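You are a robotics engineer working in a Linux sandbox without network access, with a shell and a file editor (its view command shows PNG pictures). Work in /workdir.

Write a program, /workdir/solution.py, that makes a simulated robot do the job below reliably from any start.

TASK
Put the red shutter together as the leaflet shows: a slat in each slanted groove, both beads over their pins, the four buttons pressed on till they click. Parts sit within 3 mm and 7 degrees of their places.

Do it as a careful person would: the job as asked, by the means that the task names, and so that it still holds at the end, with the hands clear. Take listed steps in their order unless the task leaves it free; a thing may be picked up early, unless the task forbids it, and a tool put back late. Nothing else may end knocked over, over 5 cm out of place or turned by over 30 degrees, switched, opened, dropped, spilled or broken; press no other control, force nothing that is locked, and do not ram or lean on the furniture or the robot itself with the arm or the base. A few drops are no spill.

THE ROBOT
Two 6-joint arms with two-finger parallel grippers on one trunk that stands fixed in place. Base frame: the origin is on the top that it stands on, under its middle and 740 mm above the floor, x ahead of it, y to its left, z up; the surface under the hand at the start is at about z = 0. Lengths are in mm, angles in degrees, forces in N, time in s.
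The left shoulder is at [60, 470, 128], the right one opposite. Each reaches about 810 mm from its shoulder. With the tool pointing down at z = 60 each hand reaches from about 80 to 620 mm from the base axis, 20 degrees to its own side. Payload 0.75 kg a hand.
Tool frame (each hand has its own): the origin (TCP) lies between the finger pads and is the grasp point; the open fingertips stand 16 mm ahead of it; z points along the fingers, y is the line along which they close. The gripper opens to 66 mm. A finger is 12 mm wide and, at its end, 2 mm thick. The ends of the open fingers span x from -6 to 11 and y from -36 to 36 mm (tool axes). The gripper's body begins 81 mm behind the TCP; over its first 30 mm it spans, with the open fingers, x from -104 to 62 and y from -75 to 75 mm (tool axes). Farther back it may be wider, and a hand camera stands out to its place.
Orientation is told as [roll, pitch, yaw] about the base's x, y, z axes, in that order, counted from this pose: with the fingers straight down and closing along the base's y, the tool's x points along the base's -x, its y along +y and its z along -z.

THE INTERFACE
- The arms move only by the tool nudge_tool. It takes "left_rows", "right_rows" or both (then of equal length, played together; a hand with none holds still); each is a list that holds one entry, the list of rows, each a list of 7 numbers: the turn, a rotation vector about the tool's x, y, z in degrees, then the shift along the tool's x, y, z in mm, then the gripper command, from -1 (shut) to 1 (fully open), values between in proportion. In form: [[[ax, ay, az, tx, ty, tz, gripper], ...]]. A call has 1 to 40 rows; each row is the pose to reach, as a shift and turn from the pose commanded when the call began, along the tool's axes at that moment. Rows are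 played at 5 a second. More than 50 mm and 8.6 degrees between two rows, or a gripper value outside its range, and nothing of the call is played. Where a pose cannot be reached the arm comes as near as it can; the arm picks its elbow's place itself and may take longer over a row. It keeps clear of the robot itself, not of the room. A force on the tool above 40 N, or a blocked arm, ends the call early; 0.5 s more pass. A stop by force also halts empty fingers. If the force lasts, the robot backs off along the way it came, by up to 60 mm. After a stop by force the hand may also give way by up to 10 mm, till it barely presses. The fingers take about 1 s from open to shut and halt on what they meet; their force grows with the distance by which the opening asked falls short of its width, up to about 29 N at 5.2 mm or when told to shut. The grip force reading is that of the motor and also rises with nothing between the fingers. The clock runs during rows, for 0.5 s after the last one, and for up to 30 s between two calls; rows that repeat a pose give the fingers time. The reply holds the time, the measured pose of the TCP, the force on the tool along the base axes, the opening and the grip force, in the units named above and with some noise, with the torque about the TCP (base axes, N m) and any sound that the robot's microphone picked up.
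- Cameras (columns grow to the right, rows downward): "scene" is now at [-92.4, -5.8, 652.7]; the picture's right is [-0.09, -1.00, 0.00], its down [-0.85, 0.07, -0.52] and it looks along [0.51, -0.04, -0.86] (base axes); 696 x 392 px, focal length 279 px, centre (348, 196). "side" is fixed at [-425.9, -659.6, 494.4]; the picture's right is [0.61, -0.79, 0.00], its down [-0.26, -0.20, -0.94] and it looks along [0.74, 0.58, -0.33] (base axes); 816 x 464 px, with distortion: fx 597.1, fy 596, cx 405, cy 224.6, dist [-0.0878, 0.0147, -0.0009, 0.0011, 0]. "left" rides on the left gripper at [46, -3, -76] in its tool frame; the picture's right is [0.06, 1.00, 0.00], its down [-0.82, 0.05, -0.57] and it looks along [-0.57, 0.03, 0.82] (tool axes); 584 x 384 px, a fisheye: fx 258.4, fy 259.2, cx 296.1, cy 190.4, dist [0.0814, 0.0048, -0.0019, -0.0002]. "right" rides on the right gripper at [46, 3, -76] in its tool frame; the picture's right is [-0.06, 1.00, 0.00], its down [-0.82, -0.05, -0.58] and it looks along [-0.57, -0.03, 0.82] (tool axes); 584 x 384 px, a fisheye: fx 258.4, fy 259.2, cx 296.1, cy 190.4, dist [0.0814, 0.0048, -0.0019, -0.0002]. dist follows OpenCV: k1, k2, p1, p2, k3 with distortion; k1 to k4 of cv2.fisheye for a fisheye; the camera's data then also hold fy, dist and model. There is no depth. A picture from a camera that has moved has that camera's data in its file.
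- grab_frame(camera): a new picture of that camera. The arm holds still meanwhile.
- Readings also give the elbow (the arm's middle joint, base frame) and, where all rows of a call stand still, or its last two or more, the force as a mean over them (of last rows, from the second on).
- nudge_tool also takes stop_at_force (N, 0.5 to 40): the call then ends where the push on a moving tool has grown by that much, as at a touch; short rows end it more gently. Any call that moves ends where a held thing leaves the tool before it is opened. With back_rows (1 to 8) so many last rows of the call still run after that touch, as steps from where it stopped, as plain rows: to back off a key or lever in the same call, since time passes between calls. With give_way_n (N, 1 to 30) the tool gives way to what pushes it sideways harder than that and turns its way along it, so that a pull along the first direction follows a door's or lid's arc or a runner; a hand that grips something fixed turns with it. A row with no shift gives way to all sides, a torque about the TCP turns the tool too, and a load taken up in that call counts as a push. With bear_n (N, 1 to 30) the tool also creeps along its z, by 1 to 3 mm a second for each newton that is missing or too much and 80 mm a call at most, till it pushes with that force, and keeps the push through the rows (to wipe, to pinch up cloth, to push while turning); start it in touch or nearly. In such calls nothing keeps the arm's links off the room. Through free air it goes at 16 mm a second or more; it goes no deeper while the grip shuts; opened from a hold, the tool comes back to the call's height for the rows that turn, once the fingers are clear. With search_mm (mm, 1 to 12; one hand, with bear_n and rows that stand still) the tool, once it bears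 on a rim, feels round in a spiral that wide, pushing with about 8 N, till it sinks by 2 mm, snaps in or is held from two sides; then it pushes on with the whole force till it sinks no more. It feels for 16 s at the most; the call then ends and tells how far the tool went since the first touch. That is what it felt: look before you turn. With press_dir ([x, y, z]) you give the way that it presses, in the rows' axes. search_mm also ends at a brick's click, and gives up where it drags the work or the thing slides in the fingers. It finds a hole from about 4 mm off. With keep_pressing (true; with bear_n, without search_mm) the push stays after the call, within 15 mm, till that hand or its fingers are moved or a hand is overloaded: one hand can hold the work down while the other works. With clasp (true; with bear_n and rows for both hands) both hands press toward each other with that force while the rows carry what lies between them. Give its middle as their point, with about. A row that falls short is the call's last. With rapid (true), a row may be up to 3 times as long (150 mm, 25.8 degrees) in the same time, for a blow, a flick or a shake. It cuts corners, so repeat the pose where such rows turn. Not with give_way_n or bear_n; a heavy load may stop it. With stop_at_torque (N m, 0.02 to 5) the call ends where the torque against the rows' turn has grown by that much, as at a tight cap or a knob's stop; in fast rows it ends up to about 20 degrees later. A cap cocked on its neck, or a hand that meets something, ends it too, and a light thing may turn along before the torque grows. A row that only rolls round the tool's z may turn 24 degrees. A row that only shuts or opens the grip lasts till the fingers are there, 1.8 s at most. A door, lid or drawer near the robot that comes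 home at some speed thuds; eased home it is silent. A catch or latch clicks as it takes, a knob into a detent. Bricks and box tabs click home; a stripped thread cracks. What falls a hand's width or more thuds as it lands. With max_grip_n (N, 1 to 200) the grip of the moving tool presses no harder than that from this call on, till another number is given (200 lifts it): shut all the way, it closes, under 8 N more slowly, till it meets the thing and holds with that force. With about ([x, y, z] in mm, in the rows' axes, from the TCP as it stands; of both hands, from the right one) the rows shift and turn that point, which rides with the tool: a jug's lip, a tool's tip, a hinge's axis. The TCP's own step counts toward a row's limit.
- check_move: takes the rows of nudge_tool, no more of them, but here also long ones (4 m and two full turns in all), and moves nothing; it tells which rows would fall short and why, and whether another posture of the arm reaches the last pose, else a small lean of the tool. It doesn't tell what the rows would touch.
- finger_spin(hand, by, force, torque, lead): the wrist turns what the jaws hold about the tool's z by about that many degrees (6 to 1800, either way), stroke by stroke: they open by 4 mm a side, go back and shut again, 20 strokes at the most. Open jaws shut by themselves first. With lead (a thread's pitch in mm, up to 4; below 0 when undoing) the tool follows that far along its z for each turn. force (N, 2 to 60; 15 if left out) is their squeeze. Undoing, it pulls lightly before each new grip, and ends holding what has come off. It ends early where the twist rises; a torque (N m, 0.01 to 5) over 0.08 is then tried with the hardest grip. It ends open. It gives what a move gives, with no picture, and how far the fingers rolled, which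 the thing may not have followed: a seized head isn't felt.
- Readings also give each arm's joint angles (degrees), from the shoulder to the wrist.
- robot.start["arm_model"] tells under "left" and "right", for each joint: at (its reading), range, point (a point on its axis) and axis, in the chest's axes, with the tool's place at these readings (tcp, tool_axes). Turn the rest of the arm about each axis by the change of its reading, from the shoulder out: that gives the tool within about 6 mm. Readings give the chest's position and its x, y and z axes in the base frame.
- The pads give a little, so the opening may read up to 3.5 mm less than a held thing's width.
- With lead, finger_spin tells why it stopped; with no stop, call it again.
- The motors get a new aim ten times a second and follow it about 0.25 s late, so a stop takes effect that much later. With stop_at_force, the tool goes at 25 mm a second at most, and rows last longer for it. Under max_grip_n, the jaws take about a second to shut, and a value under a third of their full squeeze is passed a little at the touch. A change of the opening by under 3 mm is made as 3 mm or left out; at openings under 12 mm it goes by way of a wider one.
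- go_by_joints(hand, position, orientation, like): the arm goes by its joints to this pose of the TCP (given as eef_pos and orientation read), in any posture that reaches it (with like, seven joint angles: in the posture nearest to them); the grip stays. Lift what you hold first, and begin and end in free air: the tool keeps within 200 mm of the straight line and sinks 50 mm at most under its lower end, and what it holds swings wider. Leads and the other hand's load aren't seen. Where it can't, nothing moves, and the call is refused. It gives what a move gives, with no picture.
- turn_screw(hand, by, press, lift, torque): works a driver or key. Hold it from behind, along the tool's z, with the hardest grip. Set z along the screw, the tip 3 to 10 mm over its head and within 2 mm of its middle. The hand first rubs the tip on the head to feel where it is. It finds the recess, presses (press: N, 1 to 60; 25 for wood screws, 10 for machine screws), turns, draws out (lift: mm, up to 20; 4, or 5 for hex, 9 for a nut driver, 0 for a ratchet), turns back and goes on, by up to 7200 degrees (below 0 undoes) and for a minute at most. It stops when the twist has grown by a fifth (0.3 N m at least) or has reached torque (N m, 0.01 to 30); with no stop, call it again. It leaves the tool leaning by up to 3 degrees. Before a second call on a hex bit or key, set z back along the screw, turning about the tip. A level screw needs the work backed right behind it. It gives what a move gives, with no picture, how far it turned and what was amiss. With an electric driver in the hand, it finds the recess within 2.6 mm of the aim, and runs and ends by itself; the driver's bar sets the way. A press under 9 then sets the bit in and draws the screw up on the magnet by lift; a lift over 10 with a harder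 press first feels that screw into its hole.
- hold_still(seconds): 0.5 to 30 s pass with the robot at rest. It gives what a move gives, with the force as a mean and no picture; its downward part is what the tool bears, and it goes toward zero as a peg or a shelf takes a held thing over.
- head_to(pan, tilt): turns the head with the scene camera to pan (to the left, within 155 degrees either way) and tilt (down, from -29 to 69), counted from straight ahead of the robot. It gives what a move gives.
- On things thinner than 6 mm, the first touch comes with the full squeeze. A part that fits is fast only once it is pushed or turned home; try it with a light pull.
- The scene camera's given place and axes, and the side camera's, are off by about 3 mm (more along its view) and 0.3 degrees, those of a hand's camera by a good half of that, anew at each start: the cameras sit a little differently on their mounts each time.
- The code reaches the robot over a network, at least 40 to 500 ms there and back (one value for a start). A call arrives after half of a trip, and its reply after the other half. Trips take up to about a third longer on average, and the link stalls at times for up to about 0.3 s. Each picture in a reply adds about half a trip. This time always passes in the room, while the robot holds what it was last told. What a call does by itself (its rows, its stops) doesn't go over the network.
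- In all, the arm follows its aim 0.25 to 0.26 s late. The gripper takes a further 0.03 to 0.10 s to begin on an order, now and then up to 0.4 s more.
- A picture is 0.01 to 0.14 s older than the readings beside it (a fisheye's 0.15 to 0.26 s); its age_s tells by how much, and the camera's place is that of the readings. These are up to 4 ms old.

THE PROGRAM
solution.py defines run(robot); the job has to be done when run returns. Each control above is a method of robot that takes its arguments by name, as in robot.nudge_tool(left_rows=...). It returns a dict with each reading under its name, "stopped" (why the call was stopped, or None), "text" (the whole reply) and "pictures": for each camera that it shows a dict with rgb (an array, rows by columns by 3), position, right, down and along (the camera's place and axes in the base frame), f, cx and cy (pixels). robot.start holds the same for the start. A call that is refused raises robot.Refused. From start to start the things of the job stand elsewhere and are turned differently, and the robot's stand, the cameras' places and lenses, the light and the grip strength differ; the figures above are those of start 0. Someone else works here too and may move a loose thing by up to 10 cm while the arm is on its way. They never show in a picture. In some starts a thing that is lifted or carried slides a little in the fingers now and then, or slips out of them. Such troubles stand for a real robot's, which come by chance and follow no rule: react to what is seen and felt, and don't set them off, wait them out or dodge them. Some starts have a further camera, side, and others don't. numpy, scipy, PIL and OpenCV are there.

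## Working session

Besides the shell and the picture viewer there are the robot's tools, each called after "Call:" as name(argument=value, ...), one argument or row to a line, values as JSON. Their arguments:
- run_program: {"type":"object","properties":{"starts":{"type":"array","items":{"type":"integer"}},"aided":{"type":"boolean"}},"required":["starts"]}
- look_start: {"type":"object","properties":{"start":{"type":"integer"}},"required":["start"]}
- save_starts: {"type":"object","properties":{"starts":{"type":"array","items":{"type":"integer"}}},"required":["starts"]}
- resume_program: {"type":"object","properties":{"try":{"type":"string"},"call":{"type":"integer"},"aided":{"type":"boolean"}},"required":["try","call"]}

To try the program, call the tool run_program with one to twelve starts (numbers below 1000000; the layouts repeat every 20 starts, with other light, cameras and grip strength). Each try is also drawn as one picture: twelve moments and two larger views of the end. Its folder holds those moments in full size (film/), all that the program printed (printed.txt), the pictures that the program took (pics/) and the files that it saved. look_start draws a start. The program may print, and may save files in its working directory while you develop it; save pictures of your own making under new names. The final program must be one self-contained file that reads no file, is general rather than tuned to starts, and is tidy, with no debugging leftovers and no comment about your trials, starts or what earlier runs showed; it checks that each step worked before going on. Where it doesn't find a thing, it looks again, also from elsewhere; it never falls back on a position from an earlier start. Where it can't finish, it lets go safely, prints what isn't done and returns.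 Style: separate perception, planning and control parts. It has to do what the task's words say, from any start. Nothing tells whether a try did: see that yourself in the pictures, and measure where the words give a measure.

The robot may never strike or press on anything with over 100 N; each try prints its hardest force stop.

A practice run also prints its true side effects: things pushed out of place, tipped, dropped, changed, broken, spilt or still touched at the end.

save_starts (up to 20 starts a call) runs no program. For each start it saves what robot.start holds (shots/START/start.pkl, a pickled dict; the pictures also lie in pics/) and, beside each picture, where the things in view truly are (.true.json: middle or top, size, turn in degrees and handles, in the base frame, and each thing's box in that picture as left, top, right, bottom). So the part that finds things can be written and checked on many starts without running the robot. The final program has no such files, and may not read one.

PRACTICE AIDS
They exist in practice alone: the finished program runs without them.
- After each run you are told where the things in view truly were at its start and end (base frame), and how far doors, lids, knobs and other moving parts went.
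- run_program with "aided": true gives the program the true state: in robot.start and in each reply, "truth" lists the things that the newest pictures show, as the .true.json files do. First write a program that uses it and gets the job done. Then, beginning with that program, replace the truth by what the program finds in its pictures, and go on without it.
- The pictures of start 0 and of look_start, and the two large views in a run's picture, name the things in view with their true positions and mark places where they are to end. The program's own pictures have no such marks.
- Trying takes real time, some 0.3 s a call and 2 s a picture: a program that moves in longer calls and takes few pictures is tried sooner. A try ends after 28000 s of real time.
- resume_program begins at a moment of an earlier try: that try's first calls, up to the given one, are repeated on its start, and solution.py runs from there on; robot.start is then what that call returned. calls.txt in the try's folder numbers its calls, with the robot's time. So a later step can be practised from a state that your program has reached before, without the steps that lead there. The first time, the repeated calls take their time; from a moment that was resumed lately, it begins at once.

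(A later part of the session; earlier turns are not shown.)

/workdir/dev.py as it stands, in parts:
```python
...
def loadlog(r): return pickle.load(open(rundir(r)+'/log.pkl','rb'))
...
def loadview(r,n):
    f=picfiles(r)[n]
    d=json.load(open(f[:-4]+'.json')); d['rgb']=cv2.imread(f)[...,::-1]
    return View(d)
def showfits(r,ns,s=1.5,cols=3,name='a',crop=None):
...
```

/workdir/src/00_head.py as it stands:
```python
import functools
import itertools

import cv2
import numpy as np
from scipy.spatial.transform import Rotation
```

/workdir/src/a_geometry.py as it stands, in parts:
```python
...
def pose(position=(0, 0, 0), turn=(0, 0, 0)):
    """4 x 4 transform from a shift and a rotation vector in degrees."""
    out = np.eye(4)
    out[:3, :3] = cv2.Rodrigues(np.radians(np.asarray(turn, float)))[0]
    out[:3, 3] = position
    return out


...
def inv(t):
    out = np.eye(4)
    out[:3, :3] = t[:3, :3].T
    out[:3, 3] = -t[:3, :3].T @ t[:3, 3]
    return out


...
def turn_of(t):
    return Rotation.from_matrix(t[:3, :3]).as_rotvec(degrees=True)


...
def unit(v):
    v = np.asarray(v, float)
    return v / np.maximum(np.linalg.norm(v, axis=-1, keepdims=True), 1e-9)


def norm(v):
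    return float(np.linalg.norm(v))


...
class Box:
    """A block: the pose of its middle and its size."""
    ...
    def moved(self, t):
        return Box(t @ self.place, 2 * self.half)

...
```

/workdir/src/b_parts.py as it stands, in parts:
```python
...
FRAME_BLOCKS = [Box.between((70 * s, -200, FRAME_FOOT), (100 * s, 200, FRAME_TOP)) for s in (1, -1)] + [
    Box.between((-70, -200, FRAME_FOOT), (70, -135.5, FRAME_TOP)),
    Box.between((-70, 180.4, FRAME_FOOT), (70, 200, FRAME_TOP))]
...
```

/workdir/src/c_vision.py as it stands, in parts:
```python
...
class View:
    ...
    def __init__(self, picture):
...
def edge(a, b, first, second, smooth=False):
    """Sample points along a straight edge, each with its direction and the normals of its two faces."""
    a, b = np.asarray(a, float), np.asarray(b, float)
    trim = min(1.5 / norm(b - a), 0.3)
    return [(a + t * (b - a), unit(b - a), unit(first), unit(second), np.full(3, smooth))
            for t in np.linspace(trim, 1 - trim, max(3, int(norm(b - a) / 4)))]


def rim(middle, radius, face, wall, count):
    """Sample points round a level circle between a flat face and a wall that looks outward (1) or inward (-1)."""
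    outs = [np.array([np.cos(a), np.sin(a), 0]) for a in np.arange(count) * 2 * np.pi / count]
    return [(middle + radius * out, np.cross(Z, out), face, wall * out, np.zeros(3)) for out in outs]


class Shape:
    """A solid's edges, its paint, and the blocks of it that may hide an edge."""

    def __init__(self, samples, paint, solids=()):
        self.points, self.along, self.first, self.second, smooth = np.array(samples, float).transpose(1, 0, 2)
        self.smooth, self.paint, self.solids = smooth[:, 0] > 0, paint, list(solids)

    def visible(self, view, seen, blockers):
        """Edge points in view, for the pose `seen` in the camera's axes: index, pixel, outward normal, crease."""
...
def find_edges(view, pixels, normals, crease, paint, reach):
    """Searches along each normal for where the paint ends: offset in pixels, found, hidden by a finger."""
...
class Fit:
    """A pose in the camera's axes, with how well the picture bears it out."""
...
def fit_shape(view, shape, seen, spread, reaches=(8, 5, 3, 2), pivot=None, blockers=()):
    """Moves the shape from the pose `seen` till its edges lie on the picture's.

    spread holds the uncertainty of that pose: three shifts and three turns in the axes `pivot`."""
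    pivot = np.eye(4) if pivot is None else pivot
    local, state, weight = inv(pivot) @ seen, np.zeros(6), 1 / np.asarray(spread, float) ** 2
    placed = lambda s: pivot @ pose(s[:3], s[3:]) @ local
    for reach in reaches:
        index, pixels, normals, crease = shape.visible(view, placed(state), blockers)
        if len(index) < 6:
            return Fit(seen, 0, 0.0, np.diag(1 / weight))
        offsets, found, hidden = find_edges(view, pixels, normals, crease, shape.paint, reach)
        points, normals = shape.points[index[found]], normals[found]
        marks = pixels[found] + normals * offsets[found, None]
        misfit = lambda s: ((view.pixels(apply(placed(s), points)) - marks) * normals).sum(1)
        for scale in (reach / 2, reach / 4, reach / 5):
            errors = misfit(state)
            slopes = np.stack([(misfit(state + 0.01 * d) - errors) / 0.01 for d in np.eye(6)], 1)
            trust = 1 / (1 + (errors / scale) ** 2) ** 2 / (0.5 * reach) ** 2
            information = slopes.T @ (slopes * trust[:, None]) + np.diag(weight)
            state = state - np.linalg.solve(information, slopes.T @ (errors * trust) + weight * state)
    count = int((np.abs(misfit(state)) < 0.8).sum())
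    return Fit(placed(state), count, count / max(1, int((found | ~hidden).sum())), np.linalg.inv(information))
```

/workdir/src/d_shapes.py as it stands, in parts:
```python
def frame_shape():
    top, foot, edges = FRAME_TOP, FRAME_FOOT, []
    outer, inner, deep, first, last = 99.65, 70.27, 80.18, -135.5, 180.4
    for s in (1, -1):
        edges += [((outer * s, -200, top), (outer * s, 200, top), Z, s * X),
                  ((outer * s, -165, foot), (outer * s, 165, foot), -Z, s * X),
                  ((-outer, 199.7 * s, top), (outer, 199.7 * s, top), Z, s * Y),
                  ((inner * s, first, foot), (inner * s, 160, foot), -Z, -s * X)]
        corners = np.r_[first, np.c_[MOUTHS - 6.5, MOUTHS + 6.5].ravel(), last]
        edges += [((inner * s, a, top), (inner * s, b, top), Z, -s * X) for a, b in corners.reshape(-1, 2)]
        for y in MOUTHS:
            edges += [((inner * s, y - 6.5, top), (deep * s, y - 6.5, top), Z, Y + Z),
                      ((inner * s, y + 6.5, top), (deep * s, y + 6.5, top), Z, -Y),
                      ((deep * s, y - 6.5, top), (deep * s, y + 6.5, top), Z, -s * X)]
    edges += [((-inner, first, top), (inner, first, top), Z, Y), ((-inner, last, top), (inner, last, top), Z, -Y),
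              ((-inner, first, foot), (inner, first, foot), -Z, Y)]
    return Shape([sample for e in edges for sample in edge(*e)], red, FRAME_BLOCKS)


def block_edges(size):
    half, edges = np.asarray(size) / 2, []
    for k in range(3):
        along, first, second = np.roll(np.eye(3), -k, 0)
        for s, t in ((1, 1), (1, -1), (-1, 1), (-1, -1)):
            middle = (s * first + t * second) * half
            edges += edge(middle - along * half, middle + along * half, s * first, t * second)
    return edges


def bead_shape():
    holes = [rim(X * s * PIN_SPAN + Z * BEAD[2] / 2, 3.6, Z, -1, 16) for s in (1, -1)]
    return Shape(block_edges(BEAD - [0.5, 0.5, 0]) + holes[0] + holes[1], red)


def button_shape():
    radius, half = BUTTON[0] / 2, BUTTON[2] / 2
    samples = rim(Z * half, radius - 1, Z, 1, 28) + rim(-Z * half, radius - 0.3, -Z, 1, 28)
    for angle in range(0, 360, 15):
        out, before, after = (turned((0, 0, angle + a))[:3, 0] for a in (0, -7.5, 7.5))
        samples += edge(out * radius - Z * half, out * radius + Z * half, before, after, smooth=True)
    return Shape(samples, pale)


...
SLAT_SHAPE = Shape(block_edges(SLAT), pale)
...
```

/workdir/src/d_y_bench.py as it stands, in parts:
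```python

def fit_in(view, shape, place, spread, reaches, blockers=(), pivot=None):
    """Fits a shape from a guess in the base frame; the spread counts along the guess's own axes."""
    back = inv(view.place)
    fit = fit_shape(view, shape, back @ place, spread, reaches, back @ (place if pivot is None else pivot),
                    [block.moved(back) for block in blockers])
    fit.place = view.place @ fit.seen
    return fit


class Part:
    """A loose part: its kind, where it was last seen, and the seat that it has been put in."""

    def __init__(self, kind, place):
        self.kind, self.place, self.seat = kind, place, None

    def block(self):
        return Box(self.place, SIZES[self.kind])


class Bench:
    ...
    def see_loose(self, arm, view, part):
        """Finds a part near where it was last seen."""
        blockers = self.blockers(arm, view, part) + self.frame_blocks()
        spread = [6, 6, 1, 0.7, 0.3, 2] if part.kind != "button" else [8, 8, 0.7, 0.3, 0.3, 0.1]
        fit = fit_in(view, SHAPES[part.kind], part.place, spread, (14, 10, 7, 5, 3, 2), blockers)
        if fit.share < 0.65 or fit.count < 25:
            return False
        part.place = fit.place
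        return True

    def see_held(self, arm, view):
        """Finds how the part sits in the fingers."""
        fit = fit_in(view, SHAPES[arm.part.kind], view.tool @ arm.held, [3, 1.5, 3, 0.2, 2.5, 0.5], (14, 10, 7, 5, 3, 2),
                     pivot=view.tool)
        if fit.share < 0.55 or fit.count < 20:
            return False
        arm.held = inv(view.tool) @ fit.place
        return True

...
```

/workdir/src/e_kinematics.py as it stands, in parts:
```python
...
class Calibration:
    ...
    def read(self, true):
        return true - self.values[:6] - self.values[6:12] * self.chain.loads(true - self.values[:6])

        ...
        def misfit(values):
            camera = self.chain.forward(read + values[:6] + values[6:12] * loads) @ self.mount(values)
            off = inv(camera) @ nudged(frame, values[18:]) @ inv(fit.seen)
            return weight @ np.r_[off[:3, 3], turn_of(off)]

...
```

```bash
cd /workdir && cat src/h_job.py hooks.py exp7.py dev.py t9.py truth.py; cat runs/011_start0/printed.txt | cut -c1-220
```

```text
class Job:
    """The steps of the leaflet."""

    def __init__(self, robot):
        self.link = Link(robot)
        self.arms = [Arm(self.link, side) for side in ("left", "right")]
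        self.bench = Bench(View(robot.start["pictures"]["scene"]), self.arms)
        self.planner = Planner(self.bench)

    # ---- moves

    def go(self, arm, target):
        goal = arm.chain.posture(target) if np.shape(target) == (4, 4) else target
        if goal is None:
            raise Blocked("out of reach")
        if not arm.aim_known:
            arm.renew_aim()
        if not arm.follow(self.planner.space(arm).route(arm.joints(), goal, [self.planner.rest(arm)])):
            raise Blocked("the arm was stopped on its way")

    def straight(self, arm, *targets, pace=10.0, **options):
        path, space = [arm.joints()], self.planner.space(arm)
        for target in targets:
            leg = space.line(path[-1], target)
            if leg is None:
                raise Blocked("out of reach")
            path += leg[1:]
        return arm.follow(path, pace, **options)

    def park(self, arm):
        rest = self.planner.rest(arm)
        if np.abs(arm.joints() - rest).max() > 6:
            self.go(arm, rest)

    def line_up(self, arm, place, ends, within):
        """Brings the held part to this pose, till its ends are within so much along its axes."""
        for _ in range(4):
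            off = apply(inv(place) @ arm.place() @ arm.held, ends) - ends
            if (np.abs(off) < within).all():
                return
            self.straight(arm, place @ inv(arm.held))

    # ---- getting ready

    def prepare(self):
        if not self.bench.find_frame(View(self.link.robot.start["pictures"]["scene"])):
            raise Blocked("the frame is not to be seen")
        self.link.call("head_to", pan=0, tilt=62)
        for arm in self.arms:
            self.park(arm)
        self.bench.find_frame(self.link.picture("scene"))
        for arm in self.arms:
            self.calibrate(arm)
            self.park(arm)
        self.survey("slat", "bead", "button")

    def calibrate(self, arm):
        side = np.sign(arm.chain.shoulder[1])
        for x, y, z, roll, pitch, yaw in ((-50, 130, 190, 0, 0, -30), (-70, 90, 130, -25, 0, 0), (-80, 140, 140, 0, -25, -80),
                                          (-20, 170, 130, 10, 20, 10), (-130, 110, 140, -15, -20, -20)):
            tool = self.bench.frame @ tool_pose((x, side * y, z), (side * roll, pitch, side * yaw))
            if self.planner.space(arm).allows(tool, 25) is not None:
                self.go(arm, tool)
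                self.bench.see_frame(arm, arm.look())

    def survey(self, *kinds):
        for arm in self.arms:
            self.park(arm)
        self.bench.survey(self.link.picture("scene"), kinds)

    # ---- taking a part

    def check_grip(self, arm):
        if not -4 < arm.width() - SIZES[arm.part.kind][1] < 3:
            part, arm.part = arm.part, None
            raise Missing(f"the {part.kind} is not in the fingers")

    def take(self, part, way):
        arm, held = way.arm, hold(part.kind, way.lean)
        self.park(self.planner.other(arm))
        part.place = part.place @ way.spin
        arm.opening = OPENINGS[part.kind]
        for _ in range(4):
            before = part.place
            self.go(arm, lifted(before, LOOK_FROM) @ inv(held))
            if not self.bench.see_loose(arm, arm.look(), part):
                raise Missing(f"the {part.kind} is not where it was")
            if norm(gap(before, part.place)[:3]) < 8:
                break
        self.straight(arm, lifted(part.place, 26) @ inv(held), part.place @ inv(held))
        arm.grip(0)
        arm.part, arm.held = part, inv(arm.place()) @ part.place
        arm.held[:3, :3], arm.held[1, 3] = held[:3, :3], 0
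        self.check_grip(arm)
        self.straight(arm, shifted(arm.place(), Z * 45))
        self.check_grip(arm)

    def pass_slat(self, giver, way):
        taker, taken = way.arm, hold("slat", way.lean) @ turned((0, 180, 0))
        place = self.planner.meeting(giver, taker, giver.held, taken)
        self.go(giver, place @ inv(giver.held))
        self.check_grip(giver)
        self.bench.see_held(giver, giver.look())
        place = giver.place() @ giver.held
        taker.opening = 40
        self.go(taker, place @ inv(taken) @ pose((0, 0, -LOOK_FROM)))
        view = taker.look()
        fit = fit_in(view, SLAT_SHAPE, place, [4, 4, 4, 1, 1, 1], (14, 10, 7, 5, 3, 2))
        print("   meeting", fit.count, fit.share, gap(place, fit.place))
        if fit.share > 0.6 and fit.count > 30:
            place = fit.place
        self.straight(taker, place @ inv(taken))
        taker.grip(0)
        print("   widths", giver.width(), taker.width())
        taker.part, taker.held = giver.part, hold("slat", way.lean)
        self.check_grip(taker)
        giver.grip(40)
        giver.part = None
        self.straight(giver, giver.place() @ pose((0, 0, -LOOK_FROM)))
        self.check_grip(taker)
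        self.park(giver)

    # ---- putting a part in its place

    def sight(self, arm, seat):
        """Looks at the frame and the held part; gives the seat's pose as seen from here."""
        self.check_grip(arm)
        view = arm.look()
        frame = self.bench.see_frame(arm, view)
        if self.bench.see_held(arm, view) and arm.part.kind == "slat":
            arm.calibration.learn_grip(inv(arm.calibration.mount()) @ arm.held)
        return (self.bench.frame if frame is None else frame) @ seat

    def let_go(self, arm, seat, up=45):
        part = arm.part
        arm.grip(RELEASES[part.kind])
        arm.part, part.place, part.seat = None, self.bench.frame @ seat, seat
        self.straight(arm, shifted(arm.place(), part.place[:3, 2] * up))
        arm.grip(60)
        off = self.bench.see_seated(arm, arm.look(), part, seat)
        print("   seated", None if off is None else (off[:3, 3], turn_of(off)))

    def insert(self, arm, seat, ends, within, above, entered, low):
        self.go(arm, lifted(self.bench.frame @ seat, above + 8) @ inv(arm.held))
        for attempt in range(5):
            place = self.sight(arm, seat)
            self.line_up(arm, lifted(place, above), ends, within)
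            e = inv(place) @ arm.place() @ arm.held; print("   above", e[:3, 3], turn_of(e), gap(hold(arm.part.kind, 0), arm.held))
            self.straight(arm, lifted(place, entered) @ pose(OFF.pop(0) if OFF else (0, 0, 0)) @ inv(arm.held), pace=4, free=False)
            e = inv(place) @ arm.place() @ arm.held; print("   read", e[:3, 3], turn_of(e), arm.value("wrist_force"))
            place = self.sight(arm, seat)
            heights = apply(inv(place) @ arm.place() @ arm.held, ends)[:, 2] - ends[:, 2]
            e = inv(place) @ arm.place() @ arm.held; print("   seen", e[:3, 3], turn_of(e), heights)
            if heights.max() < entered + 3.5:
                self.straight(arm, lifted(place, low) @ inv(arm.held), pace=5, free=False)
                e = inv(place) @ arm.place() @ arm.held; print("   low", e[:3, 3], turn_of(e), arm.value("wrist_force"))
                return
            self.straight(arm, shifted(arm.place(), place[:3, 2] * (above - entered + 4)), free=False)
        raise Blocked(f"the {arm.part.kind} does not go in")

    def put_slat(self, arm, seat):
        self.insert(arm, seat, np.array([[79, 0, -18], [-79, 0, -18]]), (0.5, 1.2, 2), 47, 31, 22)
        self.let_go(arm, seat)

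    def put_bead(self, arm, seat):
        self.insert(arm, seat, np.array([[130, 0, 0], [-130, 0, 0]]), (0.8, 0.8, 2), 25, 10, 2)
        self.let_go(arm, seat)

    def put_button(self, arm, seat):
        self.go(arm, lifted(self.bench.frame @ seat, 24) @ inv(arm.held))
        place = self.sight(arm, seat)
        self.line_up(arm, lifted(place, 15), np.array([[0, 0, -8]]), (0.5, 0.5, 2))
        e = inv(place) @ arm.place() @ arm.held; print("   above", e[:3, 3], turn_of(e), gap(hold("button", 0), arm.held))
        self.straight(arm, lifted(place, 3) @ inv(arm.held), pace=3, free=False)
        clicks = self.link.clicks
        for force in (4, 8, 12, 16, 20, 25, 30):
            q = arm.chain.solve(place @ inv(arm.held), arm.joints())
            q = arm.joints()
            way = np.sign(np.linalg.solve(arm.chain.jacobian(q)[1], [0, 0, -1, 0, 0, 0])) * [0, 1, 1, 0, 0, 0]
            arm.play([arm.aim_for(q, way, (place[:3, 3], -Z * force))] * 2)
            e = inv(place) @ arm.place() @ arm.held; print("   press", force, e[:3, 3], turn_of(e), arm.value("wrist_force"))
            if self.link.clicks > clicks:
                break
        arm.play([arm.aim_for(arm.joints(), np.zeros(6))] * 2)
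        place = self.sight(arm, seat)
        e = inv(place) @ arm.place() @ arm.held; print("   seen", e[:3, 3], turn_of(e), gap(hold("button", 0), arm.held))
        self.let_go(arm, seat, 35)

    def step(self, kind, seats):
        part, seat, take, put = self.planner.choose(kind, seats)
        print(kind, part.place[:3, 3], "->", seat[:3, 3], take.arm.side, take.lean, put.arm.side, put.lean)
        self.take(part, take)
        if put.arm is not take.arm:
            self.pass_slat(take.arm, put)
        {"slat": self.put_slat, "bead": self.put_bead, "button": self.put_button}[kind](put.arm, seat @ put.spin)
        return seat


OFF = []

# ---- dev hooks
import pickle,time
np.set_printoptions(precision=2,suppress=True,linewidth=200)
LOG=[]
def note(*a): LOG.append(a)
_call=Link.call
def call(self,name,**k):
    self.n=getattr(self,'n',0)+1
    r=_call(self,name,**k)
    extra=[l for l in r['text'].split('\n') if not l.startswith(('clock','left_','right_','chest','head pan')) and 'joints allow' not in l] if name!='grab_frame' else []
    if extra or r.get('stopped'): print('  [%d]'%self.n,name,r.get('stopped'),' | '.join(extra)[:300])
    note('call',self.n,name,k,{a:b for a,b in r.items() if a not in('pictures','text','truth')}); return r
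Link.call=call
_pic=Link.picture
def picture(self,camera):
    v=_pic(self,camera); self.p=getattr(self,'p',-1)+1; v.n=self.p; note('pic',v.n,self.n); v.camera=camera; return v
Link.picture=picture
_fit=fit_shape
def fit_shape(view,shape,seen,spread,reaches=(8,5,3,2),pivot=None,blockers=()):
    f=_fit(view,shape,seen,spread,reaches,pivot,blockers)
    name=[k for k,v in globals().items() if v is shape and k.endswith('SHAPE')]
    note('fit',getattr(view,'n',-1),getattr(view,'camera','scene'),name[0] if name else '?',seen,spread,reaches,pivot,[(b.place,2*b.half) for b in blockers],f.seen,f.count,f.share,view.place.copy(),getattr(view,'joints',None),f.covariance)
    return f
_learn=Friction.learn
def learn(self,loads,way,lead):
    note('land',id(self),loads,way,lead,self.lead(loads,way)); _learn(self,loads,way,lead)
Friction.learn=learn
def dump(): pickle.dump(LOG,open('log.pkl','wb'))
def run(robot):
    import traceback
    try: go(robot)
    except Exception: print(traceback.format_exc()[-900:])
    finally: dump()
def go(robot):
    J=Job(robot); J.prepare()
    for a in J.arms: print(a.calibration.values[:21])
    for kind in SEATS:
        seats=list(SEATS[kind])
        while seats:
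            seat=J.step(kind,seats[:1] if kind=='slat' else seats); seats=[s for s in seats if s is not seat]
    for a in J.arms: J.park(a)
import glob,pickle,sys
exec(''.join(open(f).read() for f in sorted(glob.glob('/workdir/src/*.py'))))
np.set_printoptions(precision=2,suppress=True,linewidth=220)
def save(n,rgb): cv2.imwrite('/workdir/v/'+n+'.png',np.ascontiguousarray(np.clip(rgb,0,255).astype(np.uint8)[...,::-1]))
def overlay(view,items,s=2,blockers=()):
    im=cv2.resize(view.rgb,None,fx=s,fy=s,interpolation=cv2.INTER_CUBIC).clip(0,255).astype(np.uint8)
    for shape,seen in items:
        idx,px,n,cr=shape.visible(view,seen,blockers)
        if not len(idx): continue
        off,found,hid=find_edges(view,px,n,cr,shape.paint,2)
        for p,o,f,h in zip(px,off,found,hid):
            col=(0,255,0) if f and abs(o)<.8 else ((0,128,255) if h else (255,255,0))
            cv2.circle(im,tuple(np.round((p+.5)*s-.5).astype(int)),1,col,-1)
    return im
def grid(ims,cols):
    ims=list(ims)
    while len(ims)%cols: ims.append(np.zeros_like(ims[0]))
    return np.vstack([np.hstack(ims[i:i+cols]) for i in range(0,len(ims),cols)])
class FakeRobot:
    class Refused(Exception): pass
    def __init__(s,k):
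        import truth; s.start=truth.start(k)
import json,os
def rundir(r): return sorted(glob.glob('/workdir/runs/%03d_*'%r))[0] if isinstance(r,int) else '/workdir/runs/'+r
def loadlog(r): return pickle.load(open(rundir(r)+'/log.pkl','rb'))
def picfiles(r): return [f for f in sorted(glob.glob(rundir(r)+'/pics/*.png'),key=lambda f:int(os.path.basename(f).split('_')[0])) if not os.path.basename(f).startswith('000')]
def loadview(r,n):
    f=picfiles(r)[n]
    d=json.load(open(f[:-4]+'.json')); d['rgb']=cv2.imread(f)[...,::-1]
    return View(d)
def showfits(r,ns,s=1.5,cols=3,name='a',crop=None):
    L=loadlog(r); ims=[]
    for n in ns:
        v=loadview(r,n); im=cv2.resize(v.rgb,None,fx=s,fy=s,interpolation=cv2.INTER_CUBIC).clip(0,255).astype(np.uint8)
        for l in L:
            if l[0]=='fit' and l[1]==n and l[3] in globals():
                shape=globals()[l[3]]; idx,px,nr,cr=shape.visible(v,l[9],[Box(a,b) for a,b in l[8]])
                if not len(idx): continue
                off,found,hid=find_edges(v,px,nr,cr,shape.paint,2)
                for p,o,f,h in zip(px,off,found,hid):
                    col=(0,255,0) if f and abs(o)<.8 else ((0,128,255) if h else (255,255,0))
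                    cv2.circle(im,tuple(np.round((p+.5)*s-.5).astype(int)),1,col,-1)
        if crop: im=im[int(crop[1]*s):int(crop[3]*s),int(crop[0]*s):int(crop[2]*s)].copy()
        cv2.putText(im,str(n),(5,18),0,.6,(0,255,255),2); ims.append(im)
    h=max(i.shape[0] for i in ims); w=max(i.shape[1] for i in ims)
    save(name,grid([np.pad(i,((0,h-i.shape[0]),(0,w-i.shape[1]),(0,0))) for i in ims],cols))
from dev import *
import truth,time,sys
def setup(k):
    J=Job(FakeRobot(k)); J.bench.find_frame(View(J.link.reading['pictures']['scene'])); T=truth.things(k)
    J.bench.frame=pose((np.array(J.bench.frame[:3,3])-[40,20,0]).__truediv__(50).round()*50+[40,20,0])
    sl=np.array([t['centre'] for t in T if 'shutter slat' in t['name']])
    for side in (sl[sl[:,1]>0],sl[sl[:,1]<0]):
        side=side[np.argsort(side[:,1])]; d=side[-1]-side[0]
        for c in side: J.bench.parts.append(Part('slat',pose(c,(0,0,np.degrees(np.arctan2(-d[0],d[1]))))))
    for t in T:
        if 'bead' in t['name']: J.bench.parts.append(Part('bead',pose(np.array(t['centre'])-[0,0,.5],(0,0,t['yaw']))))
        if 'button' in t['name']: J.bench.parts.append(Part('button',pose(t['centre'])))
    return J
if __name__=='__main__':
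  for k in range(20):
    J=setup(k); out=[]; t=time.time()
    for kind in SEATS:
        seats=list(SEATS[kind])
        while seats:
            try: part,seat,a,b=J.planner.choose(kind,seats[:1] if kind=='slat' else seats)
            except Blocked as e: out.append('!!'+str(e)); seats=seats[1:]; continue
            seats=[s for s in seats if s is not seat]; part.seat=seat; part.place=J.bench.frame@seat
            out.append(f"{a.arm.side[0]}{a.lean}{b.arm.side[0].upper()+str(b.lean) if a.arm is not b.arm else ''}({min(a.merit,b.merit):.0f})")
        out.append('|')
    print(k,' '.join(out),round(time.time()-t))
import json,glob,pickle,numpy as np
def things(s):
    th={}
    for f in glob.glob(f'/workdir/shots/{s}/pics/*.true.json'):
        for t in json.load(open(f))['things']:
            th[(t['name'],tuple(t['centre']))]=t
    return [th[k] for k in sorted(th)]
def start(s): return pickle.load(open(f'/workdir/shots/{s}/start.pkl','rb'))
if __name__=='__main__':
  for s in range(20):
    T=things(s)
    g=lambda n:[t for t in T if n in t['name']]
    sl=np.array([t['centre'] for t in g('shutter slat')])
    out=[]
    for side in (sl[sl[:,1]>0],sl[sl[:,1]<0]):
        side=side[np.argsort(side[:,1])]; d=side[-1]-side[0]
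        out.append((len(side),side.mean(0)[:2].round().tolist(),round(np.degrees(np.arctan2(-d[0],d[1]))),round(np.hypot(d[0],d[1])/(len(side)-1),1)))
    print(s,'F',[(t['centre'][:2],t['yaw']) for t in g('frame')],'B',[(t['centre'][:2],t['yaw']) for t in g('bead')][:1],out,[tuple(int(v) for v in t['centre'][:2]) for t in g('button')], set(t['name'] for t in T)-{'cover bead','shutter slat','wooden button','red shutter frame'})
[-0.34  0.15 -0.13  1.02  1.83 -0.71  0.   -0.07  0.05 -0.35 -0.03  0.   -0.86  0.95 -0.47 -0.11  0.03  0.04 -5.36  1.31  0.02]
[-1.27 -0.49  0.31  3.3  -0.07 -1.73  0.    0.04 -0.05 -0.    0.26  0.    0.71 -0.64 -2.06  0.05 -0.04 -0.05  2.34  3.45  0.03]
slat [ 411.15 -304.66   24.  ] -> [   0.   -108.5    32.12] right 0 right 0
   above [-0.4   0.06 47.29] [-0.01 -0.    0.04] [-0.48 -1.24 -2.84 -0.   -0.69  0.01]
   read [ 0.31  0.8  32.13] [-0.07  0.14  0.1 ] [-7.6, -6.9, 1.2]
   seen [ 0.81  0.4  31.88] [-0.13 -0.49 -0.13] [32.55 31.21]
   low [ 1.38  0.28 22.73] [-0.26 -0.42  0.  ] [-4.9, -5.7, 2.0]
   seated (array([ 0.18, -0.05, -0.73]), array([ 0.01,  0.29, -0.06]))
slat [ 398.96 -272.92   24.  ] -> [  0.   -75.5   32.12] right 0 right 0
   above [-0.    0.97 47.34] [ 0.14 -0.07  0.06] [-1.25 -0.31 -2.96 -0.   -0.85 -0.15]
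   read [ 4.27  1.89 34.33] [ 0.19 -0.41  0.51] [-4.1, -6.4, 3.7]
   seen [ 4.64  2.22 35.41] [ 0.17 -2.1   0.76] [38.31 32.52]
   above [ 0.93  0.25 47.55] [ 0.09 -0.21  0.23] [-1.76 -0.02 -4.05  0.   -2.93 -0.42]
   read [ 3.72  2.02 34.29] [ 0.14 -0.71  0.54] [-3.2, -4.5, 4.1]
   seen [ 3.65  1.86 35.37] [ 0.11 -2.3   0.48] [38.55 32.22]
   above [-0.43  0.2  46.86] [ 0.01 -0.02  0.02] [-1.7  -0.11 -5.35  0.01 -4.81 -0.38]
   read [-0.66 -0.08 31.55] [-0.26 -0.09 -0.13] [-5.1, -6.7, 0.8]
   seen [-0.46  0.1  31.34] [-0.27 -0.18 -0.2 ] [31.6  31.09]
   low [ 0.78  0.39 23.  ] [ 0.01 -0.21  0.19] [-4.0, -4.9, 1.4]
   seated (array([ 0.23, -0.15, -0.74]), array([0.04, 0.36, 0.02]))
slat [ 386.78 -241.18   24.  ] -> [  0.   -42.5   32.12] right 0 right 0
   above [ 0.96 -0.46 46.95] [-0.07 -0.04 -0.07] [-0.12 -0.19 -0.57 -0.   -0.46 -0.19]
   read [ 2.32  1.36 34.32] [-0.14 -0.53  0.25] [-4.6, -8.2, 4.0]
   seen [ 2.42  1.35 36.08] [-0.14 -2.51  0.46] [39.55 32.64]
   above [ 0.03 -0.36 47.05] [-0.28 -0.01  0.19] [-0.5   0.05 -2.22  0.   -2.63 -0.54]
   read [ 0.6  -0.01 31.12] [-0.13 -0.1   0.25] [-5.5, -6.0, 1.8]
   seen [ 0.64 -0.35 31.05] [-0.18 -0.76 -0.02] [32.11 30.  ]
   low [ 0.17  0.32 23.3 ] [ 0.02 -0.16  0.07] [-2.6, -4.2, 1.9]
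   seated (array([ 0.21, -0.22, -1.18]), array([ 0.07,  0.28, -0.01]))
slat [420.26 402.62  24.  ] -> [ 0.   -9.5  32.12] left 0 right 0
   meeting 10 0.1694915254237288 [ 1.15 -0.13 -1.43  0.03  0.11  0.02]
   widths 5.9 5.9
   above [-0.26 -0.18 46.47] [-0.1   0.09 -0.09] [-1.55 -0.18  0.76 -0.   -1.31 -0.2 ]
   read [ 0.7   2.99 33.04] [0.47 0.06 0.08] [-4.6, -7.0, 3.7]
   seen [ 0.69  3.15 32.32] [ 0.46 -0.4   0.19] [32.87 31.77]
   low [ 1.02  3.92 22.68] [ 0.65 -0.15  0.23] [-6.0, -7.6, 2.2]
   seated None
slat [411.23 369.78  24.  ] -> [ 0.   23.5  32.12] left 0 right 0
   meeting 12 0.20689655172413793 [ 0.88 -0.14 -1.69  0.02 -0.16  0.02]
   widths 5.9 5.9
   above [-0.19  0.27 47.27] [-0.01  0.09  0.11] [-1.53 -0.06  1.37 -0.   -0.86 -0.18]
   read [-0.24  0.68 31.71] [0.07 0.19 0.1 ] [-6.0, -9.9, 2.4]
   seen [-0.02  0.73 31.35] [0.13 0.07 0.34] [31.25 31.46]
   low [-0.32  1.11 23.26] [ 0.21 -0.07  0.49] [-5.0, -7.9, 2.6]
   seated None
slat [165.93 684.48  24.  ] -> [ 0.   56.5  32.12] left 20 left 20
Traceback (most recent call last):
  File "solution.py", line 1383, in run
    try: go(robot)
         ~~^^^^^^^
  File "solution.py", line 1392, in go
    seat=J.step(kind,seats[:1] if kind=='slat' else seats); seats=[s for s in seats if s is not seat]
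  File "solution.py", line 1344, in step
    self.take(part, take)
    ~~~~~~~~~^^^^^^^^^^^^
  File "solution.py", line 1239, in take
    raise Missing(f"the {part.kind} is not where it was")
<run_path>.Missing: the slat is not where it was
```

```bash
cd /workdir && git add -A >/dev/null 2>&1; git commit -qm "skeleton" ; python -c "
from dev import *
L=loadlog(11)
for l in L:
    if l[0]=='fit': print(l[1],l[2],l[3],l[10],round(l[11],2))
" | tail -50; ls runs/011_start0 runs/011_start0/film
```

```text
13 right SLAT_SHAPE 59 0.83
14 right FRAME_SHAPE 320 0.95
14 right SLAT_SHAPE 62 0.91
15 right FRAME_SHAPE 417 0.96
15 right SLAT_SHAPE 67 0.94
16 right SLAT_SHAPE 83 1.0
17 right FRAME_SHAPE 304 0.96
17 right SLAT_SHAPE 59 0.84
18 right FRAME_SHAPE 294 0.97
18 right SLAT_SHAPE 60 0.85
19 right FRAME_SHAPE 301 0.97
19 right SLAT_SHAPE 61 0.86
20 right FRAME_SHAPE 280 0.96
20 right SLAT_SHAPE 60 0.87
21 right FRAME_SHAPE 290 0.98
21 right SLAT_SHAPE 60 0.82
22 right FRAME_SHAPE 287 0.95
22 right SLAT_SHAPE 59 0.84
23 right FRAME_SHAPE 431 0.96
23 right SLAT_SHAPE 70 0.89
24 right SLAT_SHAPE 84 1.0
25 right FRAME_SHAPE 273 0.96
25 right SLAT_SHAPE 53 0.76
26 right FRAME_SHAPE 259 0.97
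26 right SLAT_SHAPE 56 0.79
27 right FRAME_SHAPE 272 0.96
27 right SLAT_SHAPE 52 0.72
28 right FRAME_SHAPE 252 0.96
28 right SLAT_SHAPE 60 0.82
29 right FRAME_SHAPE 408 0.96
29 right SLAT_SHAPE 70 0.93
30 left SLAT_SHAPE 55 0.74
31 left SLAT_SHAPE 44 0.75
32 right SLAT_SHAPE 10 0.17
33 right FRAME_SHAPE 249 0.97
33 right SLAT_SHAPE 51 0.69
34 right FRAME_SHAPE 223 0.96
34 right SLAT_SHAPE 53 0.74
35 right FRAME_SHAPE 369 0.9
35 right SLAT_SHAPE 2 0.02
36 left SLAT_SHAPE 70 0.86
37 left SLAT_SHAPE 39 0.66
38 right SLAT_SHAPE 12 0.21
39 right FRAME_SHAPE 203 0.92
39 right SLAT_SHAPE 47 0.69
40 right FRAME_SHAPE 177 0.94
40 right SLAT_SHAPE 54 0.73
41 right FRAME_SHAPE 315 0.85
41 right SLAT_SHAPE 35 0.43
42 left SLAT_SHAPE 6 0.07
runs/011_start0:
calls.txt
film
film.png
log.pkl
pics
printed.txt
solution.py

runs/011_start0/film:
00_0s.png
01_17s.png
02_45s.png
03_66s.png
04_80s.png
05_109s.png
06_134s.png
07_172s.png
08_207s.png
09_252s.png
10_312s.png
11_360s.pngbash: git: command not found
```

```bash
cd /workdir && python -c "
from dev import *
showfits(11,[29,30,31,32,33,34,35,38,41],1.1,3)
"
```

```text
(no output)
```

View /workdir/v/a.png

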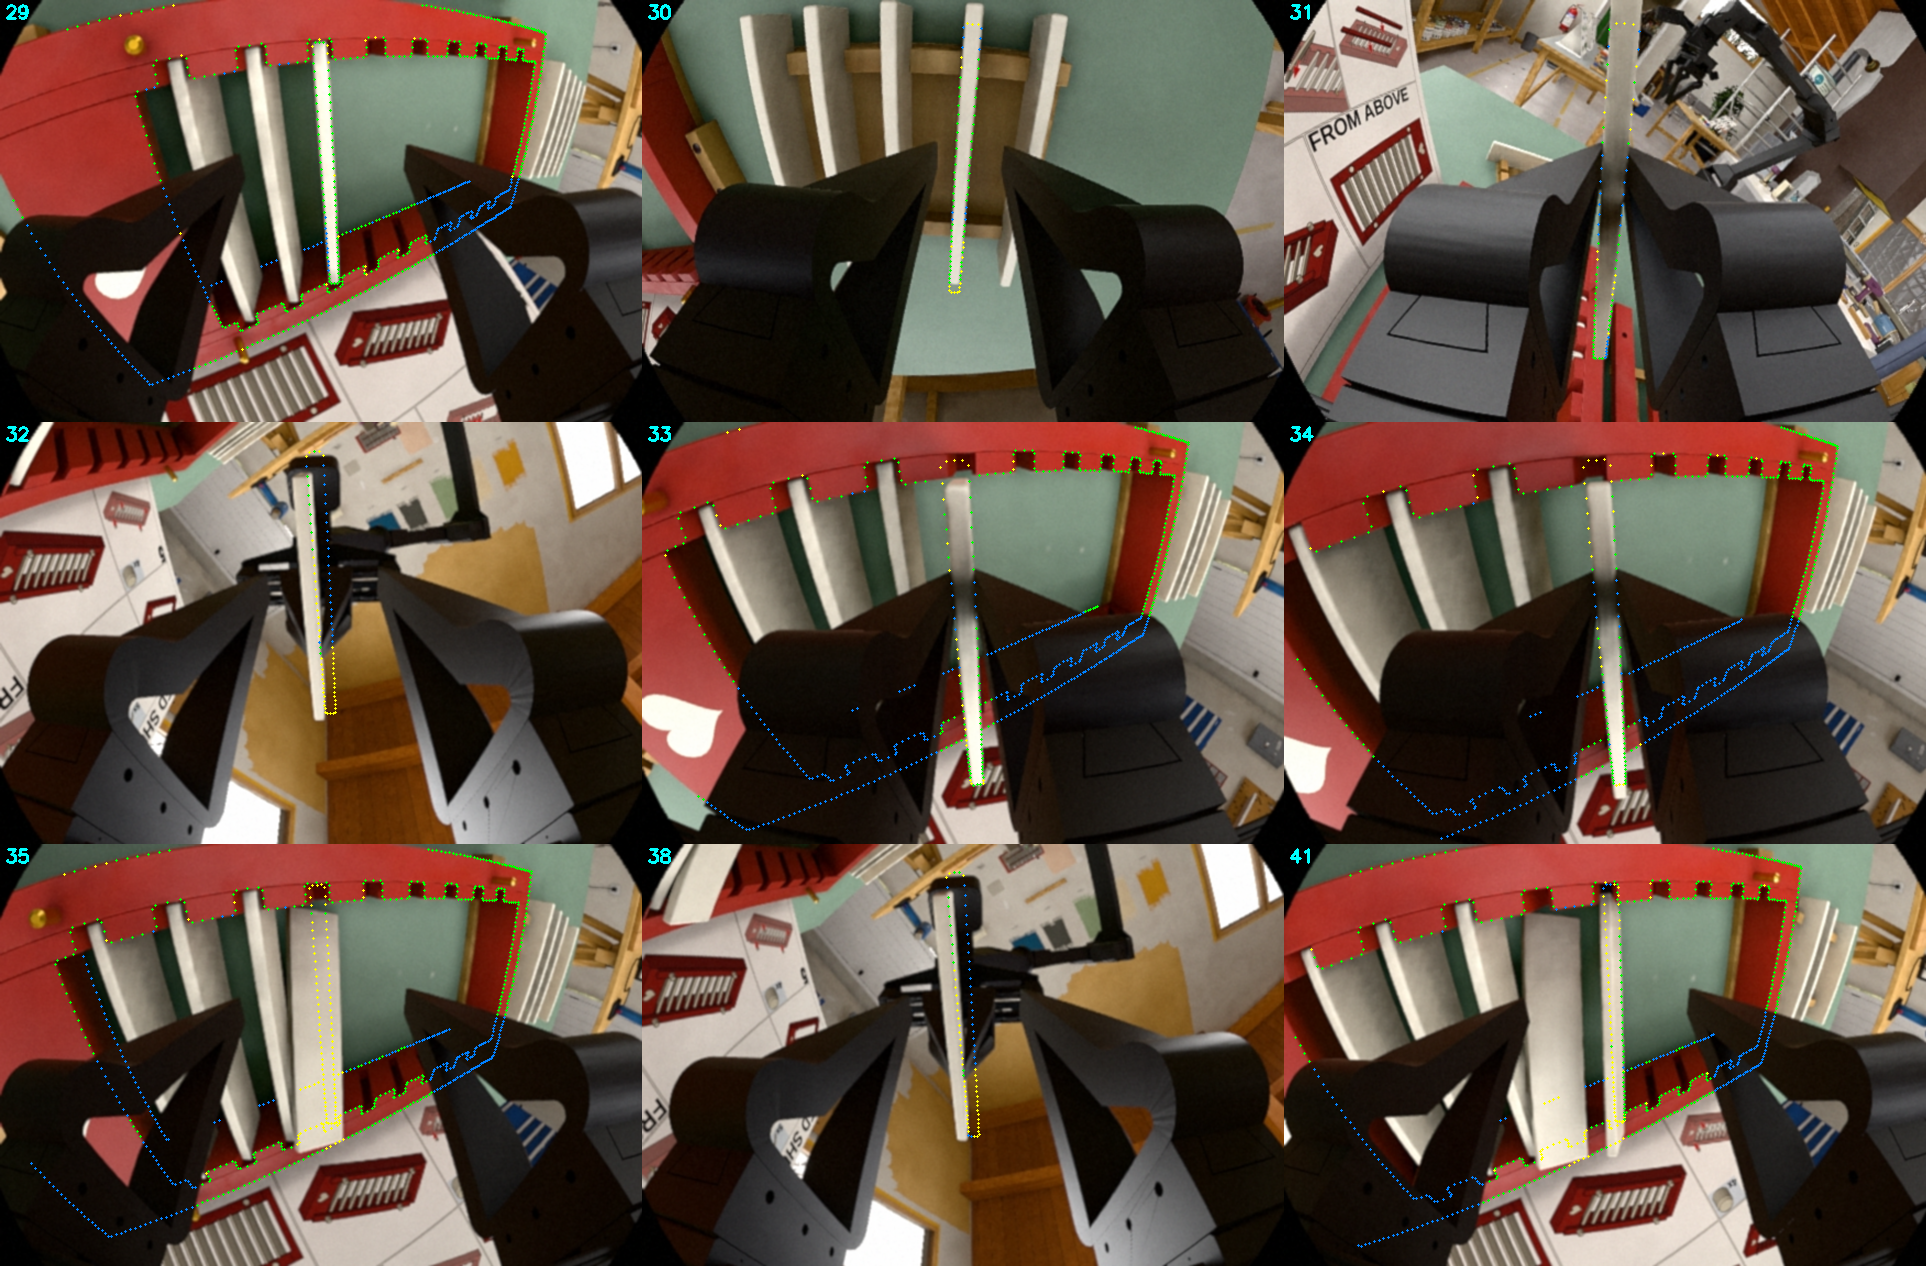

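```bash
cd /workdir && mkdir -p bak && cp -r src bak/src_011 && python - <<'EOF'
import re
p='src/c_vision.py'; s=open(p).read()
s=s.replace('''    trim = min(1.5 / norm(b - a), 0.3)
    return [(a + t * (b - a), unit(b - a), unit(first), unit(second), np.full(3, smooth))
            for t in np.linspace(trim, 1 - trim, max(3, int(norm(b - a) / 4)))]''','''    trim = min(1.5 / norm(b - a), 0.3)
    return [(a + t * (b - a), unit(b - a), unit(first), unit(second), np.full(3, smooth))
            for t in np.linspace(trim, 1 - trim, max(4, int(norm(b - a) / 4)))]''')
s=s.replace('''    def __init__(self, samples, paint, solids=()):
        self.points, self.along, self.first, self.second, smooth = np.array(samples, float).transpose(1, 0, 2)
''','''    def __init__(self, edges, paint, solids=()):
        self.points, self.along, self.first, self.second, smooth = np.concatenate(edges).transpose(1, 0, 2)
        self.edge = np.repeat(np.arange(len(edges)), [len(samples) for samples in edges])
''')
s=s.replace('''    count = int((np.abs(misfit(state)) < 0.8).sum())
    return Fit(placed(state), count, count / max(1, int((found | ~hidden).sum())), np.linalg.inv(information))
''','''    matched = index[found][np.abs(misfit(state)) < 0.8]
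    hits, tests = (np.bincount(shape.edge[i], minlength=shape.edge[-1] + 1) for i in (matched, index[found | ~hidden]))
    votes = np.minimum(tests, 6)
    share = (votes * hits / np.maximum(tests, 1)).sum() / max(votes.sum(), 1)
    return Fit(placed(state), len(matched), share, np.linalg.inv(information))
''')
open(p,'w').write(s)
p='src/d_shapes.py'; s=open(p).read()
s=s.replace("Shape([sample for e in edges for sample in edge(*e)], red, FRAME_BLOCKS)","Shape([edge(*e) for e in edges], red, FRAME_BLOCKS)")
s=s.replace("edges += edge(middle - along * half, middle + along * half, s * first, t * second)","edges.append(edge(middle - along * half, middle + along * half, s * first, t * second))")
s=s.replace("+ holes[0] + holes[1], red)","+ holes, red)")
s=s.replace("samples = rim(Z * half, radius - 1, Z, 1, 28) + rim(-Z * half, radius - 0.3, -Z, 1, 28)","edges = [rim(Z * half, radius - 1, Z, 1, 28), rim(-Z * half, radius - 0.3, -Z, 1, 28)]")
s=s.replace("samples += edge(out * radius - Z * half, out * radius + Z * half, before, after, smooth=True)","edges.append(edge(out * radius - Z * half, out * radius + Z * half, before, after, smooth=True))")
s=s.replace("return Shape(samples, pale)","return Shape(edges, pale)")
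open(p,'w').write(s)
EOF
cat > t10.py <<'EOF'
from dev import *
import time
L=loadlog(11)
for l in L:
    if l[0]=='fit' and l[3]=='SLAT_SHAPE':
        v=loadview(11,l[1]); bl=[Box(a,b) for a,b in l[8]]
        t=time.time(); f=fit_shape(v,SLAT_SHAPE,l[4],l[5],l[6],l[7],bl); t=time.time()-t
        idx,px,n,cr=SLAT_SHAPE.visible(v,f.seen,bl); off,found,hid=find_edges(v,px,n,cr,pale,2)
        g=SLAT_SHAPE.edge[idx]
        print(l[1],l[2],f.count,round(f.share,2),round(t,3),[(int(e),int((found&(abs(off)<.8))[g==e].sum()),int((found|~hid)[g==e].sum())) for e in np.unique(g)])
EOF
python t10.py
```

```text
12 right 81 0.93 0.028 [(0, 36, 38), (2, 38, 38), (4, 4, 4), (5, 3, 4)]
13 right 61 0.85 0.02 [(0, 27, 32), (2, 27, 33), (4, 4, 4), (5, 3, 4)]
14 right 63 0.9 0.02 [(0, 32, 33), (2, 23, 29), (4, 4, 4), (5, 4, 4)]
15 right 67 0.96 0.021 [(0, 35, 39), (2, 24, 25), (4, 4, 4), (5, 4, 4)]
16 right 85 1.0 0.027 [(0, 38, 38), (2, 39, 39), (4, 4, 4), (5, 4, 4)]
17 right 61 0.86 0.02 [(0, 29, 32), (2, 24, 32), (4, 4, 4), (5, 3, 4)]
18 right 62 0.9 0.02 [(0, 31, 33), (2, 24, 32), (4, 4, 4), (5, 4, 4)]
19 right 63 0.91 0.02 [(0, 29, 31), (2, 26, 34), (4, 4, 4), (5, 4, 4)]
20 right 61 0.9 0.02 [(0, 28, 32), (2, 27, 32), (4, 4, 4), (5, 3, 3)]
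21 right 61 0.88 0.02 [(0, 29, 33), (2, 24, 33), (4, 4, 4), (5, 4, 4)]
22 right 61 0.9 0.02 [(0, 28, 32), (2, 27, 32), (4, 4, 4), (5, 4, 4)]
23 right 71 0.93 0.021 [(0, 32, 39), (2, 32, 34), (4, 4, 4), (5, 4, 4)]
24 right 86 1.0 0.028 [(0, 39, 39), (2, 39, 39), (4, 4, 4), (5, 4, 4)]
25 right 56 0.81 0.02 [(0, 31, 33), (2, 16, 32), (4, 4, 4), (5, 3, 4)]
26 right 57 0.85 0.02 [(0, 30, 33), (2, 21, 33), (4, 4, 4), (5, 3, 3)]
27 right 54 0.82 0.02 [(0, 32, 33), (2, 16, 33), (4, 4, 4), (5, 4, 4)]
28 right 62 0.88 0.02 [(0, 32, 34), (2, 22, 33), (4, 4, 4), (5, 4, 4)]
29 right 70 0.95 0.021 [(0, 35, 39), (2, 29, 30), (4, 4, 4), (5, 4, 4)]
30 left 55 0.49 0.027 [(0, 23, 33), (2, 29, 34), (4, 0, 4), (5, 0, 4)]
31 left 44 0.64 0.02 [(0, 15, 23), (2, 25, 30), (4, 4, 4), (5, 0, 4)]
32 right 12 0.14 0.019 [(1, 0, 16), (3, 8, 37), (6, 1, 4), (7, 0, 4)]
33 right 52 0.62 0.019 [(0, 32, 35), (2, 16, 33), (4, 4, 4), (5, 0, 4)]
34 right 54 0.49 0.02 [(0, 31, 33), (2, 23, 33), (4, 0, 4), (5, 0, 4)]
35 right 2 0.02 0.02 [(0, 1, 39), (2, 1, 39), (4, 0, 4), (5, 0, 4)]
36 left 70 0.56 0.027 [(0, 35, 38), (2, 35, 37), (4, 0, 4), (5, 0, 4)]
37 left 39 0.59 0.019 [(0, 12, 23), (2, 24, 29), (4, 4, 4), (5, 0, 4)]
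38 right 12 0.19 0.019 [(1, 0, 16), (3, 10, 37), (6, 2, 4), (7, 0, 3)]
39 right 49 0.64 0.019 [(0, 24, 28), (2, 20, 33), (4, 4, 4), (5, 0, 4)]
40 right 54 0.48 0.019 [(0, 31, 34), (2, 24, 34), (4, 0, 4), (5, 0, 4)]
41 right 35 0.32 0.02 [(0, 33, 38), (2, 1, 38), (4, 0, 4), (5, 0, 2)]
42 left 8 0.06 0.026 [(0, 2, 39), (2, 4, 39), (4, 0, 4), (5, 0, 3)]
```

```bash
cd /workdir && python - <<'EOF'
p='src/d_y_bench.py'; s=open(p).read()
old=s[s.index("def fit_in("):s.index("class Part:")]
new='''def fit_in(view, shape, place, spread, reaches, blockers=(), pivot=None, tries=1):
    """Fits a shape from a guess in the base frame, and from other starts round it till one is convincing.

    The spread counts along the axes of the pivot, or else of the guess."""
    back = inv(view.place)
    pivot, blockers = back @ (place if pivot is None else pivot), [block.moved(back) for block in blockers]
    best = fit_shape(view, shape, back @ place, spread, reaches, pivot, blockers)
    for i, start in enumerate(qmc.Halton(6, scramble=False).random(tries)[1:]):
        if best.share >= CONVINCING:
            break
        step = (2 * start - 1) * np.asarray(spread) * (1.5 + 2.5 * i / tries)
        fit = fit_shape(view, shape, pivot @ pose(step[:3], step[3:]) @ inv(pivot) @ back @ place, spread, reaches, pivot, blockers)
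        if fit.share * min(fit.count, 30) > best.share * min(best.count, 30):
            best = fit
    best.place = view.place @ best.seen
    return best


'''
s=s.replace(old,"CONVINCING, LIKELY = 0.8, 0.7        # shares of a shape's edges that a picture bears out\n\n\n"+new)
s=s.replace("(14, 10, 7, 5, 3, 2), blockers)\n        if fit.share < 0.65","(14, 10, 7, 5, 3, 2), blockers, tries=40)\n        if fit.share < LIKELY")
s=s.replace("pivot=view.tool)\n        if fit.share < 0.55","pivot=view.tool, tries=40)\n        if fit.share < LIKELY")
open(p,'w').write(s)
p='src/00_head.py'; s=open(p).read()
s=s.replace("from scipy.spatial.transform import Rotation\n","from scipy.spatial.transform import Rotation\nfrom scipy.stats import qmc\n")
open(p,'w').write(s)
EOF
cat > t10.py <<'EOF'
from dev import *
import time
L=loadlog(11)
for l in L:
    if l[0]=='fit' and l[3]=='SLAT_SHAPE' and l[1]>=29:
        v=loadview(11,l[1]); v.place=np.eye(4); bl=[Box(a,b) for a,b in l[8]]
        t=time.time(); f=fit_in(v,SLAT_SHAPE,l[4],l[5],l[6],bl,l[7],tries=40); t=time.time()-t
        idx,px,n,cr=SLAT_SHAPE.visible(v,f.seen,bl); off,found,hid=find_edges(v,px,n,cr,pale,2)
        g=SLAT_SHAPE.edge[idx]; e=inv(l[4])@f.seen
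        print(l[1],l[2],f.count,round(f.share,2),round(t,3),e[:3,3],turn_of(e),[(int(e),int((found&(abs(off)<.8))[g==e].sum()),int((found|~hid)[g==e].sum())) for e in np.unique(g)])
EOF
python t10.py
```

```text
29 right 70 0.95 0.022 [ 0.2  -0.21 -1.07] [ 0.06  0.28 -0.01] [(0, 35, 39), (2, 29, 30), (4, 4, 4), (5, 4, 4)]
30 left 64 0.92 0.081 [-8.42 -2.93 -0.72] [-0.45 -0.3  -0.82] [(0, 31, 34), (2, 30, 34), (4, 4, 4)]
31 left 46 0.65 0.779 [-3.48 -0.18 -1.86] [ 0.05 -0.01  0.09] [(0, 14, 23), (2, 28, 31), (4, 4, 4), (5, 0, 4)]
32 right 37 0.72 0.763 [-7.35 -9.26  0.56] [0.62 0.3  0.72] [(1, 5, 39), (3, 26, 26), (6, 2, 2), (7, 4, 4)]
33 right 65 0.86 0.1 [ 6.35 -0.18 -2.95] [-0.05 -1.33  0.23] [(0, 32, 34), (2, 26, 34), (4, 4, 4), (5, 3, 4)]
34 right 61 0.88 0.26 [6.99 0.2  0.51] [-0.2  -4.15  0.05] [(0, 29, 34), (2, 24, 32), (4, 4, 4), (5, 4, 4)]
35 right 34 0.27 0.784 [1.43 3.96 9.33] [-2.95  0.94 -0.39] [(0, 35, 38), (2, 0, 39), (4, 0, 4), (5, 0, 4)]
36 left 83 0.99 0.07 [-6.62 -3.15 -1.08] [-0.46 -0.27 -0.78] [(0, 38, 39), (2, 37, 37), (4, 4, 4), (5, 4, 4)]
37 left 44 0.79 0.674 [-4.55 -0.09  0.06] [0.36 0.46 0.09] [(0, 15, 24), (2, 26, 30), (4, 4, 4), (5, 1, 1)]
38 right 42 0.74 0.526 [ -7.71 -10.27   2.77] [ 0.56  0.59 -0.34] [(1, 11, 39), (3, 21, 26), (6, 3, 3), (7, 4, 4)]
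39 right 62 0.87 0.066 [ 5.16 -0.17 -3.81] [-0.05 -1.55  0.19] [(0, 28, 30), (2, 24, 32), (4, 4, 4), (5, 3, 4)]
40 right 60 0.86 0.04 [5.12 0.26 2.82] [ 0.12 -4.37  0.45] [(0, 31, 34), (2, 20, 34), (4, 4, 4), (5, 4, 4)]
41 right 47 0.46 0.533 [ 3.02 -1.97 12.41] [ 1.01  0.5  -1.29] [(0, 28, 39), (2, 20, 33), (4, 0, 4), (5, 0, 1)]
42 left 27 0.21 0.717 [10.74 -5.89 -0.06] [-0.59 -0.24  8.6 ] [(0, 2, 39), (1, 0, 6), (2, 22, 39), (4, 0, 4), (5, 4, 4), (7, 0, 4), (10, 0, 9), (11, 0, 9)]
```

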